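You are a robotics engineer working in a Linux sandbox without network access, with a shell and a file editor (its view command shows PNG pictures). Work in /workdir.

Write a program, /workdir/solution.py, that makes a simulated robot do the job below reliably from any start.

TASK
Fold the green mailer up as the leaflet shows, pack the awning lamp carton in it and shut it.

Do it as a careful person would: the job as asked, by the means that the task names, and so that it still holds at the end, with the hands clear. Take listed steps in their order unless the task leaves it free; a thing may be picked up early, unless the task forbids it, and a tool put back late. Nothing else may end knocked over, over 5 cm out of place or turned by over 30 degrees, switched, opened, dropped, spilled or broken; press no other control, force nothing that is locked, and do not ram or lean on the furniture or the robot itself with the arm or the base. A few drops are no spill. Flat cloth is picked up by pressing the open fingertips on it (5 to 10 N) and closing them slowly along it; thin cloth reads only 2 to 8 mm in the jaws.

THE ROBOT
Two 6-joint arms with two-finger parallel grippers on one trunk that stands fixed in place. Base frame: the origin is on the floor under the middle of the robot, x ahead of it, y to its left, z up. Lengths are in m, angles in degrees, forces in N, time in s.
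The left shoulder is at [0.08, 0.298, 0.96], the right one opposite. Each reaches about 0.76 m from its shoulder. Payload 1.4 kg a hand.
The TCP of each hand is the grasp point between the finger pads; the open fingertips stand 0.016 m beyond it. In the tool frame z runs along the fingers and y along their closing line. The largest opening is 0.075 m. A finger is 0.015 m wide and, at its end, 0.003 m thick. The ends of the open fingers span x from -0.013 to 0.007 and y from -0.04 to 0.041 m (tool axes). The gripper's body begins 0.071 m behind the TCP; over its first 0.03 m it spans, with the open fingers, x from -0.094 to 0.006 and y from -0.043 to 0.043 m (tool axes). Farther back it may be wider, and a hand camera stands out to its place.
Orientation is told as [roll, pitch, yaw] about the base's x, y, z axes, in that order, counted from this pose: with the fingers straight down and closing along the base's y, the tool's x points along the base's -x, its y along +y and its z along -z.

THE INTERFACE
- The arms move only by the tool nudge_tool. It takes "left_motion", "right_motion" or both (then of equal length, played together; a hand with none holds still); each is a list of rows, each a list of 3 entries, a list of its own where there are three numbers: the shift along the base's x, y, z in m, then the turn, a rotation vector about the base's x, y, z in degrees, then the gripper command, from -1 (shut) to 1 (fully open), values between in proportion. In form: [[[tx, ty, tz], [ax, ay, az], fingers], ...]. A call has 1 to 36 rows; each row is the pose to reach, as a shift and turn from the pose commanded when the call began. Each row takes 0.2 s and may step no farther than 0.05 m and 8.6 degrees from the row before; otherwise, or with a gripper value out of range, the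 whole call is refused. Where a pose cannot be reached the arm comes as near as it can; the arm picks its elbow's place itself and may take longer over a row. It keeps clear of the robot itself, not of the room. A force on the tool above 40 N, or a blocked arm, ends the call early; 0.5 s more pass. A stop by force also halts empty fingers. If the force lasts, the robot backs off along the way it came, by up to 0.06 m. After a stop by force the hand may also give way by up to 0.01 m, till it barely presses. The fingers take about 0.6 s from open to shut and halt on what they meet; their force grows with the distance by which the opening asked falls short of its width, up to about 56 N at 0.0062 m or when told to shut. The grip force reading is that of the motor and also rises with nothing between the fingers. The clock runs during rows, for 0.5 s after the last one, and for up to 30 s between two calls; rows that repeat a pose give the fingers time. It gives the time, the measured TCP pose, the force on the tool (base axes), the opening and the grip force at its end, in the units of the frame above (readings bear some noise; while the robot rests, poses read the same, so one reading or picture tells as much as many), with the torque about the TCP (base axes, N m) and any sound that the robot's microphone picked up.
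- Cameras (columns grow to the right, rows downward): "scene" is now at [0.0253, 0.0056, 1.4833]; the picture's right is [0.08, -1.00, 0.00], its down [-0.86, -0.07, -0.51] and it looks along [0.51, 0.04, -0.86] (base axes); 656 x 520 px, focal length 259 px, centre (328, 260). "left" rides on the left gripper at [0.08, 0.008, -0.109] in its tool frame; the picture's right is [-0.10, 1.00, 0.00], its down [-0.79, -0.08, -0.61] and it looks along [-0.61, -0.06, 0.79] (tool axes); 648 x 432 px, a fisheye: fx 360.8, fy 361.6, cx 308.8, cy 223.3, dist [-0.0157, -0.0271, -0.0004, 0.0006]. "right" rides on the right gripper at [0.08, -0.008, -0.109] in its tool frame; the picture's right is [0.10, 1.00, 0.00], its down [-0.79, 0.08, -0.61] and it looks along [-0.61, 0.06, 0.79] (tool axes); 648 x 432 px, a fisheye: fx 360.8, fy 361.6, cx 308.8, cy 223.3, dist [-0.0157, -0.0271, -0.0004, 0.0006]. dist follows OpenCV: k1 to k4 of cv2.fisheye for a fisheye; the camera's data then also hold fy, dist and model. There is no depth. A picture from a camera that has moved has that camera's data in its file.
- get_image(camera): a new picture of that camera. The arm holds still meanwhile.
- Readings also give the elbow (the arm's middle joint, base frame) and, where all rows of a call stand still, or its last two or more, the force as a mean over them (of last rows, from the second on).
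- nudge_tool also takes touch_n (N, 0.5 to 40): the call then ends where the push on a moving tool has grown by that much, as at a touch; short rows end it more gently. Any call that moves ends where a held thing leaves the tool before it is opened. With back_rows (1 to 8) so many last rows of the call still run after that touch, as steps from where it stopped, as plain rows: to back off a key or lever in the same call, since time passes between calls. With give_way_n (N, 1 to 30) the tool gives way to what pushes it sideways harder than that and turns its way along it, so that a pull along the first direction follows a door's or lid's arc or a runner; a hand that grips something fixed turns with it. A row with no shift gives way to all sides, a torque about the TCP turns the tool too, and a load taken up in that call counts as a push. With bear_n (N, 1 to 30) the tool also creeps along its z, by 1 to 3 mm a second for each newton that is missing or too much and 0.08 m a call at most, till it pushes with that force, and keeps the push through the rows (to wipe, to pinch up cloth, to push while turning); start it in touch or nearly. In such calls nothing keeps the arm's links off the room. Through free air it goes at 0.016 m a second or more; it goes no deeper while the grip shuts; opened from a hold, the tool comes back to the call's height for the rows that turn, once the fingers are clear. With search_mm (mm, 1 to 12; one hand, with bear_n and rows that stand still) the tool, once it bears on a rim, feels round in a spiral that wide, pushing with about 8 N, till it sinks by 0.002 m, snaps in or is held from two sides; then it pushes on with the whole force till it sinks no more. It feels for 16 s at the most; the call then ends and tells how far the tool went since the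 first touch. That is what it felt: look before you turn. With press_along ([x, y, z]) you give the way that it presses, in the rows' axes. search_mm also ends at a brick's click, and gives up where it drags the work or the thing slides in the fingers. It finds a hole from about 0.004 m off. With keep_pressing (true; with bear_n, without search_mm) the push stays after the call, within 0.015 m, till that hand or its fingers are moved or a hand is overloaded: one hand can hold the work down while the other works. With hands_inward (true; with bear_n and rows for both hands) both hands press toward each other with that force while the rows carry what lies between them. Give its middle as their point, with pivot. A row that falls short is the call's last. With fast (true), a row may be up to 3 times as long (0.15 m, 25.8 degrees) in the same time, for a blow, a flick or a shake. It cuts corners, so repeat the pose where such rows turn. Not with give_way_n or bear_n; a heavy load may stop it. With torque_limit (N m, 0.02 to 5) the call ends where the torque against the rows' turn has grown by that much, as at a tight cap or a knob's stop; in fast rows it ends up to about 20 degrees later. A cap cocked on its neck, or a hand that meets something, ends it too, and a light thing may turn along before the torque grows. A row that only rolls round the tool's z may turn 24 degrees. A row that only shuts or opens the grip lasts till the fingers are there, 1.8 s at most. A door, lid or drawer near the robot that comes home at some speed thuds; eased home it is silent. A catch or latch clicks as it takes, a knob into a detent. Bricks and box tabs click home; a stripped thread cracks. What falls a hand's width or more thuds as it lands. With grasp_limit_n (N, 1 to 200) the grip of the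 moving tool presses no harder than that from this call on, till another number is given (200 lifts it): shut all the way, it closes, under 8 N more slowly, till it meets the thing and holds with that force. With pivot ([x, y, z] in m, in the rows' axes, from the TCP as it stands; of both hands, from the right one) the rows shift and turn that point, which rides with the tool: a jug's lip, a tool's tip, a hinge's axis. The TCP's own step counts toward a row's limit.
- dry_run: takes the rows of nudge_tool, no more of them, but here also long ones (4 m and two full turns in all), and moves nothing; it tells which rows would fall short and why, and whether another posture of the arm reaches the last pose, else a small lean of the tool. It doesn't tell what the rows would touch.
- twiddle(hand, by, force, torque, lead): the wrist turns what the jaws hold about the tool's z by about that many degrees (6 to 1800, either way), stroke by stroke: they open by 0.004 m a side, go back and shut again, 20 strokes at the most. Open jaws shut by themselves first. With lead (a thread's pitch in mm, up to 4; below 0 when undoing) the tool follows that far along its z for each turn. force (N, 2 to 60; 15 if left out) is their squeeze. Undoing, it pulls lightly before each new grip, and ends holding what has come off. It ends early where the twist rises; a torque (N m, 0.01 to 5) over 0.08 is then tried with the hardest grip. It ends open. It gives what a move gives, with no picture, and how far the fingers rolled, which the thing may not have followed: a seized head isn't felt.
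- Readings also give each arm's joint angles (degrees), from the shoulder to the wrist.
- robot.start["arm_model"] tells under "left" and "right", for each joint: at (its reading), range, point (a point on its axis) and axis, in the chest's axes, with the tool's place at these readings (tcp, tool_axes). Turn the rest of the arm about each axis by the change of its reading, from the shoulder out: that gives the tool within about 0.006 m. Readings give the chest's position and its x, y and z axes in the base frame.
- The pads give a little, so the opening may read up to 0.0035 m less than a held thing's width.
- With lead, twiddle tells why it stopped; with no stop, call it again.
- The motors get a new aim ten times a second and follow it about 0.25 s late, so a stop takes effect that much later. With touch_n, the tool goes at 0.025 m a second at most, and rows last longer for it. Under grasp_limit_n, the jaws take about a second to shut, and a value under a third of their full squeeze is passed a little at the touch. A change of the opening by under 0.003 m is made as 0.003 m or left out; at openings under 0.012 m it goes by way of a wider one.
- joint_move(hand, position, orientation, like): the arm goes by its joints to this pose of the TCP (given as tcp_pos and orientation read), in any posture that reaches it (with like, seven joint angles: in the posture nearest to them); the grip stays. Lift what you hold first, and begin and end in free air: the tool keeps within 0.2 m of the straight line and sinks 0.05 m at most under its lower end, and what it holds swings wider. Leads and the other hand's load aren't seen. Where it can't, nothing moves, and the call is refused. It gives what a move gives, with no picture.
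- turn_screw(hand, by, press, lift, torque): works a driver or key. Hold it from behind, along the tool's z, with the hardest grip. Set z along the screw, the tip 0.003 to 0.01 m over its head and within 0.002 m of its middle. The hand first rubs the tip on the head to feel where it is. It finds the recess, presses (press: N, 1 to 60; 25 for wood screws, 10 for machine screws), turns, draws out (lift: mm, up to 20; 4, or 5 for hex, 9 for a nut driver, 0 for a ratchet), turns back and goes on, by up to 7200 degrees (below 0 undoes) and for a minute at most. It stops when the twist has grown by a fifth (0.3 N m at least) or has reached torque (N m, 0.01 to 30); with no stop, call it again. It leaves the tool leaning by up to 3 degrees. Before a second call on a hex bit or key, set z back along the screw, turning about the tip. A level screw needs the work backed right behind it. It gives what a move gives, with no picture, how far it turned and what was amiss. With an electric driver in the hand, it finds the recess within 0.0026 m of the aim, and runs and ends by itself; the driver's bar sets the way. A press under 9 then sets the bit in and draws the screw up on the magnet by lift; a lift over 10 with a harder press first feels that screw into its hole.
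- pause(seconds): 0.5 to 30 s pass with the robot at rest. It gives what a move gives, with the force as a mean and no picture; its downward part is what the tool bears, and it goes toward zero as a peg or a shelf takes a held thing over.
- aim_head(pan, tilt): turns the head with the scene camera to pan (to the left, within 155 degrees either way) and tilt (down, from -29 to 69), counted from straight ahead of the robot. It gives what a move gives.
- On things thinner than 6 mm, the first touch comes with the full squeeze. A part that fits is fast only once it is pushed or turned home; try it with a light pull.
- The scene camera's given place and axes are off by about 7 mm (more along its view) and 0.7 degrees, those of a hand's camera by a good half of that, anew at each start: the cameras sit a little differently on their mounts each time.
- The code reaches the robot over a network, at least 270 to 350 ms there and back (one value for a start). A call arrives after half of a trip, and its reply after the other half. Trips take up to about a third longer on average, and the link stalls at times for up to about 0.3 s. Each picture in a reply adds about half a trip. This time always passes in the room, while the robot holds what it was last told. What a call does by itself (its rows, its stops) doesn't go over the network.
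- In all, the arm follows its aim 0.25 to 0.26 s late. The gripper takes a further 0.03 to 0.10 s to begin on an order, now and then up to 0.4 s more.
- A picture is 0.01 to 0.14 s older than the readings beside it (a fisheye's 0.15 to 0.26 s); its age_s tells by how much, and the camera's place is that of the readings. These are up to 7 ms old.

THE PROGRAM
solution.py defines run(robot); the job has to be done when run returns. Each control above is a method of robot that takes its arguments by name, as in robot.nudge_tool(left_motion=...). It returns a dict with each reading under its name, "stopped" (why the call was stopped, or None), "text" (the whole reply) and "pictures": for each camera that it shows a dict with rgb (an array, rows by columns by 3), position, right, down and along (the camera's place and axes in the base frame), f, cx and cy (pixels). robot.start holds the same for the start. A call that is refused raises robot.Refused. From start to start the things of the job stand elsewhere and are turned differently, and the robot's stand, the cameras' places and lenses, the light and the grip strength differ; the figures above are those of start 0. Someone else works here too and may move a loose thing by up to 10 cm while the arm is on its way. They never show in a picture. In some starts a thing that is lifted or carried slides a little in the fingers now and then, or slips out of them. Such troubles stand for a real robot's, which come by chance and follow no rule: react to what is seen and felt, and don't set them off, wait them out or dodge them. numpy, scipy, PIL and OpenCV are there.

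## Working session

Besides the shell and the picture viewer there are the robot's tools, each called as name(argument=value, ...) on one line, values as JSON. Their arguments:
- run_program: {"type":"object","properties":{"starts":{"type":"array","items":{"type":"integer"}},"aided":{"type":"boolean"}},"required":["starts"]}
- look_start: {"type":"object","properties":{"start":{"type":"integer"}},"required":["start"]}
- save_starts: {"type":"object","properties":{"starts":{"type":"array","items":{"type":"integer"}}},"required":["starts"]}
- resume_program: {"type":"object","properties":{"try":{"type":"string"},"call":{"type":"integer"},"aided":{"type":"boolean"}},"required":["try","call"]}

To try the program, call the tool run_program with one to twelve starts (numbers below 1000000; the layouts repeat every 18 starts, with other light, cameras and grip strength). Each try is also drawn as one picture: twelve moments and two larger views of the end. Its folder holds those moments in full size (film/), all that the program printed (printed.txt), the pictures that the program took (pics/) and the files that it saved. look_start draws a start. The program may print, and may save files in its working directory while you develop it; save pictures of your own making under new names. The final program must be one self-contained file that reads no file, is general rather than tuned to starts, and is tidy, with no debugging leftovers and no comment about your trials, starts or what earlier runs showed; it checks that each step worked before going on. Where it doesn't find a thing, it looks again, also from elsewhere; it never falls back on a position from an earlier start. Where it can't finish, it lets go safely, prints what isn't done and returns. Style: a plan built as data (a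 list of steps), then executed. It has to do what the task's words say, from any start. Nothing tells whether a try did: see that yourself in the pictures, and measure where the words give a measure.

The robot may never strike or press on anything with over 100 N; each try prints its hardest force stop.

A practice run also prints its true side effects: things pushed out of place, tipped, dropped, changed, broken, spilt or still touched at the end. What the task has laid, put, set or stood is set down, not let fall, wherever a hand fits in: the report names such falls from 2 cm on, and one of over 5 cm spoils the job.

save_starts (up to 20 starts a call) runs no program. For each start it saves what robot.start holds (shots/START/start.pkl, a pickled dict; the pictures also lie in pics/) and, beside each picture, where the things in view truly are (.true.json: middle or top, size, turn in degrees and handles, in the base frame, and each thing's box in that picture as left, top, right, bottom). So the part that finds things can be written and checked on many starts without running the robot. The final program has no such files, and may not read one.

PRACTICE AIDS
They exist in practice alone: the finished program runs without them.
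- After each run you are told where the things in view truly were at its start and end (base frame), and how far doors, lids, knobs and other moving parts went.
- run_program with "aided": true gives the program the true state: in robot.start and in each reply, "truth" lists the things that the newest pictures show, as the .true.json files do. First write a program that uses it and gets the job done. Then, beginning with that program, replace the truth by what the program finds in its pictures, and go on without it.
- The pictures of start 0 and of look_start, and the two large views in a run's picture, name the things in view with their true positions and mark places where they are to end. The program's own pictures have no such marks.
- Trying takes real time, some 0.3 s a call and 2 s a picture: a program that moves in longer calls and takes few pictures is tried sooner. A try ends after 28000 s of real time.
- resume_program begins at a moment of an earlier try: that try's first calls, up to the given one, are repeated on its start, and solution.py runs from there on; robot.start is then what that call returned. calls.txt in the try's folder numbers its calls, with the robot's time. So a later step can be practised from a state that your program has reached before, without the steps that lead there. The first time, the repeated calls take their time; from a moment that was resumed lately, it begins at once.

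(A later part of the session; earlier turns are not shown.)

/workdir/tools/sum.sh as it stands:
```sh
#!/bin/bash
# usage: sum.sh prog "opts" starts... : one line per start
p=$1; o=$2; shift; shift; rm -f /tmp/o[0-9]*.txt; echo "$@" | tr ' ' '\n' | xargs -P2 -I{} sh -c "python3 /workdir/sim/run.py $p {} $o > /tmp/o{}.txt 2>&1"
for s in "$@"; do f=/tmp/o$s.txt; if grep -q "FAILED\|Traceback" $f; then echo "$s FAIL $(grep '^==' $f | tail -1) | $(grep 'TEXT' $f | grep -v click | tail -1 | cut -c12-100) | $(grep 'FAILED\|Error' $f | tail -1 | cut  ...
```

```bash
cd /workdir; ls; wc -l src/*.py exp/*.py
```

```text
exp
out
pics
runs
shots
sim
solution.py
src
start0
tools
    38 src/body.py
    35 src/cam.py
   128 src/fit.py
   133 src/kin.py
    67 src/model.py
   139 src/motion.py
    48 src/mount.py
    33 exp/basic.py
    34 exp/e1.py
    27 exp/e2.py
    31 exp/e3.py
    33 exp/e4.py
    48 exp/e5.py
    39 exp/e6.py
    61 exp/e7.py
    44 exp/e8.py
    31 exp/e9.py
   261 exp/end.py
     1 exp/fs.py
   113 exp/hands.py
    84 exp/job.py
    25 exp/m1.py
    21 exp/m1p.py
    25 exp/m2.py
    27 exp/m3.py
    27 exp/m4.py
    27 exp/m5.py
    31 exp/m6.py
    10 exp/m7.py
     4 exp/r1.py
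    22 exp/raise_side.py
     1 exp/state119.py
   642 exp/steps.py
   425 exp/steps_c10a.py
   509 exp/steps_c12.py
   482 exp/steps_c13.py
   421 exp/steps_c8.py
   482 exp/steps_old6.py
     6 exp/survey.py
    21 exp/x1.py
    10 exp/x2.py
     7 exp/x3.py
    15 exp/x4.py
    14 exp/x5.py
    20 exp/x6.py
    10 exp/z1.py
    37 exp/z2.py
  4749 total
```

```bash
cd /workdir; cat exp/m6.py; cat tools/rs.sh; cat tools/bx.sh; cat tools/bg.sh
```

```text
def leave(job,arm): let_go(job,arm); park(job,arm)
def plan(job):
    s=job.memo.setdefault('side','left' if job.box[1,3]>0 else 'right'); L=job.arms[s]; R=job.other(L); o=L.out; m=MIRROR[s]; t=R.side
    if 'variant' not in job.memo: job.memo['variant']=SIM.P.get('variant',0) if SIM else int(job.robot.start['pictures']['scene']['f']*10)%2
    W=(SIM and SIM.P.get('W')) or globals().get('WORK',(0.41,0.17,-90)); W=(W[0],-m*W[1],W[2] if m<0 else -180-W[2]); W1=(job.memo.setdefault('x1',min(W[0],max(0.295,job.box[0,3]))),*W[1:])
    def place(x,y,yaw): return place_at(x,-m*y,yaw if m<0 else -180-yaw)
    across=[(b,l,b) for l in (25,35,45) for b in (90,70,50,30)]
    def flap(a): g=MIRROR[a.side]; return (sweep,a,a.side+' outer',(g*0.158,-0.005),(g*0.238,-0.005),slanted(leaning(a.out,45,-AWAY),range(8,41,4)),92,(a.side+' top',a.side+' inner'))
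    def front_ear(a): g=MIRROR[a.side]; return (sweep,a,a.side+' front ear',(g*0.15,-0.095),(g*0.166,-0.095),[(leaning(k*a.out-AWAY,l,c),leaning(a.out,l,c)) for l in (20,30) for k in (2.5,1.2) for c in (a.out-0.5*AWAY,a.out,a.out-AWAY)],168)
    def back_ear(a): g=MIRROR[a.side]; return (sweep,a,a.side+' back ear',(g*0.147,0.093),(g*0.1665,0.093),slanted(leaning(a.out,40,-AWAY),range(0,41,4)),170)
    def back_ear_up(a): g=MIRROR[a.side]; return (sweep,a,a.side+' back ear',(g*0.147,0.105),(g*0.1665,0.105),[leaning(-AWAY+k*a.out,l,-AWAY+c*a.out) for l in (25,35) for k in (0,0.5) for c in (0,1,5)],168)
    def holder(a,u=0.05,v=-0.015,f=14): return (hold,a,u*a.out+v*AWAY,across,f)
    return [(park,R),(pry,L,s+' inner'),(drag,L,s+' inner',place_at(*W1)),                                  #0..2
      (pry,L,s+' back ear'),(pry,L,t+' back ear'),(pry,L,t+' inner'),(stand_by,L),                          #3..6
      holder(R,0.03,0.05),back_ear(L),(stand_by,R),holder(L,0.02,0.05),back_ear(R),(stand_by,L),            #7..12
      holder(R,0.05,-0.03),(raise_back,L,False),(raise_back,L,False,30),(leave,R),                          #13..16
      (drag,L,s+' inner',place_at(*W)),                                        #17
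      (raise_front,R),   #18
      (stand_by,R),(let_go,L),(hold_front,L),front_ear(R),flap(R),(stand_by,R),(unpinch,L),(stand_by,L),(hold_front,R),front_ear(L),flap(L),  #19..29
      (raise_back,L,True),(set_front,R),(roll,R,True),  #30..32
      (unpinch,L),(roll,L,False),(stand_by,L),  #33..35
      (move_box,R,place(.39,.17,-66)),(hold_box,R,{'lid':2,s+' wing':120}),(fold_wing,L),(stand_by,R),  #36..39
      (move_box,L,place(.37,.14,-108)),(hold_box,L,{'lid':-25,'flap':60,t+' wing':120}),(fold_flap,R),(fold_wing,R),(stand_by,R),(stand_by,L),  #40..45
      (pack,R),(stand_by,R),(close_lid,L),(park,L),(park,R)] #46..50
def main(job):
    P=plan(job); a,b=(SIM and SIM.P.get('range')) or globals().get('RANGE',(0,99))
    if SIM and a>0: [(park(job,x),job.look(x)) for x in job.arms.values()]
    if not SIM: job.note(job.robot.aim_head(pan=20*np.sign(job.box[1,3]),tilt=60))
    for k,(f,*args) in list(enumerate(P))[a:b]:
        print('==',k,f.__name__,args[0].side,args[1] if len(args)>1 and isinstance(args[1],str) else ''); f(job,*args)
    print('END',{ABBR[k]:round(v) for k,v in job.angles.items() if k in('front','back','lid','flap','left wing','right wing')})
#!/bin/bash
# usage: rs.sh try call "extra python" files... : build solution.py for resume_program
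t=$1; c=$2; x=$3; shift; shift; shift; cd /workdir; tools/bx.sh solution.py "$@"
python3 - <<P
import pickle
st=pickle.load(open('runs/$t/log.pkl','rb'))['states'][$c]
open('solution.py','a').write('\nSTATE='+repr(st)+"\nPICS=('scene',)\n$x\n")
P
#!/bin/bash
# usage: bx.sh out.py files...
o=$1; shift; cd /workdir; cat src/kin.py src/cam.py src/model.py src/body.py src/fit.py src/mount.py src/motion.py exp/job.py "$@" > $o
#!/bin/bash
# usage: bg.sh "opts" starts... : own-sim batch in the background -> /tmp/batch.txt, logs /tmp/b/
cp /tmp/p.py /tmp/pb.py; o=$1; shift; rm -rf /tmp/b; mkdir -p /tmp/b
(/workdir/tools/sum.sh /tmp/pb.py "film=0 $o" "$@" > /tmp/batch.txt 2>&1; cp /tmp/o[0-9]*.txt /tmp/b/) > /dev/null 2>&1 &
```

```bash
cd /workdir; cat src/motion.py exp/job.py
```

```text
UP, RIGHT, AWAY = vec(0, 0, 1), vec(1, 0, 0), vec(0, 1, 0)
OPEN, TIP = 0.075, 0.0155
FAST, STEADY, GENTLE = 0.047, 0.015, 0.004
JOINT_FRICTION = np.radians([0.4, 0.88, 0.95, 1.05, 0.95, 1.0])
JOINT_STIFFNESS = vec(75, 75, 75, 13, 13, 10)


class Way:
    """A point on a hand's way: the tool's pose, the opening, the force and moment with which the fingertips push,
    and the longest row by which it is approached."""

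    def __init__(self, T, opening, push=(0, 0, 0), twist=(0, 0, 0), pace=FAST):
        self.T, self.opening, self.push, self.twist, self.pace = T, opening, vec(*push), vec(*twist), pace

    def carried(self, M):
        return self.but(T=M @ self.T, push=M[:3, :3] @ self.push, twist=M[:3, :3] @ self.twist)

    def but(self, shift=(0, 0, 0), **changes):
        return Way(**{**vars(self), "T": pose(p=shift) @ self.T, **changes})

    def toward(self, other, t):
        return Way(blend(self.T, other.T, t), other.opening if other.opening == 0 else
                   (1 - t) * self.opening + t * other.opening,
                   (1 - t) * self.push + t * other.push, (1 - t) * self.twist + t * other.twist)


def way(tip, R, opening, finger=None, **more):
    """The fingertips' middle at `tip`, or the inner edge of the end of the finger that lies toward `finger`."""
    across = 0 if finger is None else np.sign(R[:, 1] @ finger) * opening / 2
    return Way(pose(R, tip - R @ vec(0, across, TIP)), opening, **more)


def leaning(toward, degrees, camera):
    """Tool axes with the wrist leaning from the vertical toward a level direction."""
    a = np.radians(degrees)
    return aim(-np.sin(a) * unit(toward) - np.cos(a) * UP, camera)


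def about(point, axis, degrees):
    R = turn(unit(axis) * np.radians(degrees))
    return pose(R, point - R @ point)


class Arm:
    """One arm: what it was told, what it reads, and how its true joint angles differ from those."""

    def __init__(self, side, reply):
        self.side, self.out = side, MIRROR[side] * RIGHT
        self.offset, self.holding, self.load = np.zeros(6), None, None
        self.note(reply)
        self.asked = self.opening
        self.restart(reply)

    def note(self, reply):
        self.joints = solve(self.side, read_pose(reply, self.side))[0]
        self.opening, self.squeeze = reply[self.side + "_opening"], reply[self.side + "_gripper_force"]

    def restart(self, reply):
        self.command, self.want, self.aim = read_pose(reply, self.side), self.joints, self.joints
        self.lead, self.push, self.twist = np.zeros(6), np.zeros(3), np.zeros(3)

    def catch_up(self):
        """Infers what the arm is commanded to, after the robot has cut a motion short."""
        self.want, self.push, self.twist = self.joints, np.zeros(3), np.zeros(3)
        self.aim = self.joints + JOINT_FRICTION * self.lead
        self.command = forward(self.side, self.aim)

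    def measured(self):
        return forward(self.side, self.joints + self.offset)

    def wanted(self):
        return Way(forward(self.side, self.want + self.offset), self.asked, self.push, self.twist)

    def command_for(self, goal):
        """The pose to command so that the soft joints, against their friction, bring the tool to the goal."""
        q = np.clip(solve(self.side, goal.T)[0] - self.offset, JOINT_LOW, JOINT_HIGH)
        self.lead = np.clip(self.lead + (q - self.want) / np.radians(0.25), -1, 1)
        self.want, self.asked, self.push, self.twist = q, goal.opening, goal.push, goal.twist
        self.aim = np.clip(q + JOINT_FRICTION * self.lead + self.strain(q, goal), JOINT_LOW, JOINT_HIGH)
        return forward(self.side, self.aim)

    def strain(self, q, goal):
        """How far the joints yield under the push of a way."""
        wrench = np.r_[goal.push, goal.twist + np.cross(TIP * goal.T[:3, 2], goal.push)]
        return jacobian(self.side, q).T @ wrench / JOINT_STIFFNESS if wrench.any() else 0.0


class Rig:
    """The robot's two arms."""

    def __init__(self, robot):
        self.robot, self.reply = robot, robot.start
        self.arms = {side: Arm(side, robot.start) for side in SIDES}

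    def note(self, reply):
        self.reply = reply
        for arm in self.arms.values():
            arm.note(reply)
            if reply["stopped"]:
                arm.restart(reply)

    def other(self, arm):
        return self.arms["left" if arm.side == "right" else "right"]

    def move(self, ways, grip=None):
        """Takes each arm through its list of ways, given in the base frame; tells whether it got through unstopped."""
        count = max(map(len, ways.values()))
        ways = {arm: [arm.wanted()] + path + path[-1:] * (count - len(path)) for arm, path in ways.items()}
        rows = {arm: [] for arm in ways}
        last = {arm: arm.command for arm in ways}

        def parts(pairs, length, angle):
            return max(int(max(d / length, np.degrees(a) / angle)) + 1 for d, a in (gap(A, B) for A, B in pairs))

        for k in range(count):
            n = parts([(path[k].T, path[k + 1].T) for path in ways.values()], min(p[k + 1].pace for p in ways.values()), 8)
            for i in range(n):
                goals = {arm: arm.command_for(path[k].toward(path[k + 1], (i + 1) / n)) for arm, path in ways.items()}
                m = parts([(last[arm], goals[arm]) for arm in ways], 0.049, 8.4)
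                for arm in ways:
                    rows[arm] += [(blend(last[arm], goals[arm], (j + 1) / m), arm.asked) for j in range(m)]
                last = goals
        for k in range(0, max(map(len, rows.values())), 36):
            motions = {"grasp_limit_n": grip} if grip else {}
            for arm in ways:
                C, arm.command = arm.command, rows[arm][k:k + 36][-1][0]
                motions[arm.side + "_motion"] = [
                    [(T[:3, 3] - C[:3, 3]).tolist(), np.degrees(rotvec(T[:3, :3] @ C[:3, :3].T)).tolist(),
                     float(np.clip(2 * opening / OPEN - 1, -1, 1))] for T, opening in rows[arm][k:k + 36]]
            self.note(self.robot.nudge_tool(**motions))
            if self.reply["stopped"]:
                return False
            if "out of reach" in self.reply["text"]:
                for arm in ways:
                    arm.catch_up()
                return False
        return True
import pickle
np.set_printoptions(precision=4, suppress=True, linewidth=170)
_out=open('log.txt','w')
def print(*a): _out.write(' '.join(map(str,a))+'\n'); _out.flush()
SIM=globals().get('SIM')
GRID=[vec(0,0,0,a,b,c)*np.pi/180 for a in sorted(np.arange(-7.5,7.6,1.5),key=abs) for b in sorted(np.arange(-7.5,7.6,1.5),key=abs) for c in (0,-4,4)]
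SHORT={'front wall':'front','back wall':'back','lid':'lid','tuck flap':'flap'}
for _s in SIDES:
    SHORT.update({_s+' front ear':_s+' front ear',_s+' back ear':_s+' back ear',_s+' outer wall':_s+' outer',_s+' wall top':_s+' top',_s+' inner wall':_s+' inner',_s+' lid wing':_s+' wing'})
ABBR={n:''.join(w[0] for w in n.split()).upper() if ' ' in n else n for n in PANELS}
class Failed(Exception): pass
class Job(Rig):
    def __init__(self,robot):
        super().__init__(robot); self.angles={n:0.0 for n in PANELS if n!='floor'}; self.when={}; self.calls=0; self.log=[]; self.states={}; self.seen=set(); self.t0=time.time(); self.memo={}; self.shown={}
        self.leaflet=place_at(*(SIM.leaflet if SIM else (0.677,0.185,-90))); self.truth(robot.start); self.box=self.true_box; self.angle=dict(self.angles)
        if not (SIM and SIM.P.get('blind')) and 'STATE' not in globals():
            for s,a in self.arms.items(): a.mount=fit_mount(View(robot.start['pictures'][s]),s,0.075)[0]
        if 'STATE' in globals():
            st=pickle.loads(STATE)
            for s,a in self.arms.items(): a.__dict__.update(st.pop(s)); a.holding=a.holding and Way(**a.holding)
            self.__dict__.update(st)
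    def truth(self,r):
        for t in r.get('truth') or []:
            n=t['name'][13:]
            if t['name']=='green mailer': self.true_box=pose(rz(np.radians(t['yaw'])),[t['centre'][0],t['centre'][1],0.74]); self.tilt=(t['tilt'],round(t['centre'][2]*1e3-741.5))
            elif n in SHORT: self.angles[SHORT[n]]=t['now']; self.when[SHORT[n]]=self.calls
            elif 'carton' in t['name']: self.carton=pose(rz(np.radians(t['yaw'])),t['centre'])
    def state(self): return pickle.dumps({**{s:{**vars(a),'holding':a.holding and vars(a.holding)} for s,a in self.arms.items()},**{k:getattr(self,k) for k in ('calls','seen','box','angle','angles','true_box','memo','carton')}})
    def note(self,r):
        (super().note(r) if 'left_opening' in r else None); self.truth(r); self.calls+=1; self.states[self.calls]=self.state()
        extra=[l for l in r['text'].split('\n') if l.strip() and not l.startswith(('left_','right_','chest','head','time_s','stops so far','left joints','right joints'))]
        if extra and not r.get('pictures'): print('   TEXT',self.calls,' '.join(extra)[:230])
        self.log.append(dict(call=self.calls,want={s:a.want for s,a in self.arms.items()},offset={s:a.offset for s,a in self.arms.items()},r=r,box=self.true_box,angles=dict(self.angles)))
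    def go(self,arm,*ways,step=FAST,degrees=0,must=True,**kw):
        ways=[w.but(pace=min(w.pace,step)) for w in ways]
        for w in ways:
            q,room=solve(arm.side,self.box@w.T)
            if room<0 and not SIM: print('   NO ROOM',arm.side,np.degrees(q).round()); break
        o=self.other(arm)
        if o.holding and not o.push.any(): h=o.holding; self.move({o:[h.but(push=t*h.push,twist=t*h.twist) for t in (0.3,0.6,0.85,1)]})
        ok=self.move({arm:[w.carried(self.box) for w in ways]},**kw); self.expect(ok or not must,'stopped'); return ok
    def expect(self,ok,what):
        if not ok: raise Failed(what)
    def now(self,arm): return arm.wanted().carried(inverse(self.box))
    def tips(self,arm):
        T=inverse(self.true_box)@(SIM.body(arm.side+'T') if SIM else arm.measured())
        return apply(T,vec(0,0,TIP))
    def show(self,tag,**kw):
        if not SIM and globals().get('PICS') and tag not in ('tilted','pinched','caught','landed','narrowed','stage'):
            for c in PICS: self.note(self.robot.get_image(camera=c))
        B=self.true_box
        print(f"[{self.calls}] {tag} {self.reply['time_s']:.0f}s @{B[0,3]*1e3:.0f},{B[1,3]*1e3:.0f},{np.degrees(np.arctan2(B[1,0],B[0,0])):.0f}"+(f' tilt{self.tilt}' if self.tilt[0] or abs(self.tilt[1])>1 else ''),
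              ' '.join(f"{s[0]}{(self.tips(a)*1e3).round().astype(int).tolist()}w{a.opening*1e3:.0f}".replace(' ','') for s,a in self.arms.items() if self.tips(a)[2]<0.2 or a.opening<0.07),
              ' '.join(f'{ABBR[k]}={v:.0f}' for k,v in self.angles.items() if abs(v-self.shown.get(k,0))>2.5))
        if SIM and SIM.P.get('contacts'): print('      ',' '.join(f'{a}|{b}:{f:.1f}' for (a,b),f in sorted(SIM.contacts().items(),key=lambda x:-x[1])[:12] if f>0.4 and 'carton' not in a).replace('left','L').replace('right','R'))
        self.shown={k:v if abs(v-self.shown.get(k,0))>2.5 else self.shown.get(k,0) for k,v in self.angles.items()}
        if SIM and SIM.P.get('film'): SIM.film.append((tag,SIM.shot(**{**SIM.P.get('view',{}),**kw})))
    def look(self,arm):
        s=arm.side
        if SIM and SIM.P.get('blind'):
            self.note(self.robot.pause(seconds=0.2)); self.box=self.true_box; self.angle=dict(self.angles); e=SIM.P.get('err',0)
            arm.offset=solve(s,pose(p=SIM.rng.normal(0,e,3))@SIM.body(s+'T'))[0]-arm.joints; return
        if globals().get('PICS'): [self.note(self.robot.get_image(camera=c)) for c in ('scene',self.other(arm).side)]
        r=self.robot.get_image(camera=s); self.note(r); V=View(r['pictures'][s]); self.box=self.true_box; self.angle=dict(self.angles)
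        first=s not in self.seen; self.seen.add(s); q=arm.joints; M=arm.mount; dq0=arm.offset; C0=inverse(arm.measured()@M)@self.box; x0=np.zeros(6)
        if first:
            k=best_overlap(V,[nudged(x)@C0 for x in GRID],fold(self.angle))
            F=Fit([(V,lambda x:nudged(x)@C0)],lambda x:self.angle,[0.015]*3+[0.07]*3,GRID[k],reaches=(24,16,10,6))
            x0=solve(s,self.box@inverse(nudged(F.x)@C0)@inverse(M))[0]-q-dq0
        F=Fit([(V,lambda x:inverse(forward(s,q+dq0+x)@M)@self.box)],lambda x:self.angle,np.radians([1,1,1,2,2,2])*(3 if first else 0.6),x0,reaches=(20,12,6,3))
        before=arm.measured()
        if F.count>30: arm.offset=dq0+F.x
        print('   look',s,F.count,round(F.rms,2),np.degrees(arm.offset).round(1),'moved',(self.box[:3,:3].T@(arm.measured()-before)[:3,3]*1000).round(1))
        self.states[self.calls]=self.state()
    def bare_places(self,arm): return [pose(rz(np.radians(a)),(0.33,-0.22*MIRROR[arm.side],0.756)) for a in (90,45,135,0)]
    def refresh(self): self.box=self.true_box; self.angle=dict(self.angles)
def run(robot):
    job=Job(robot)
    try: main(job)
    except Failed as e: job.show('FAILED '+str(e))
    except Exception:
        import traceback; print(traceback.format_exc())
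    if not SIM: pickle.dump(dict(log=job.log,states=job.states),open('log.pkl','wb')); print('real',round(time.time()-job.t0))
    return job
```

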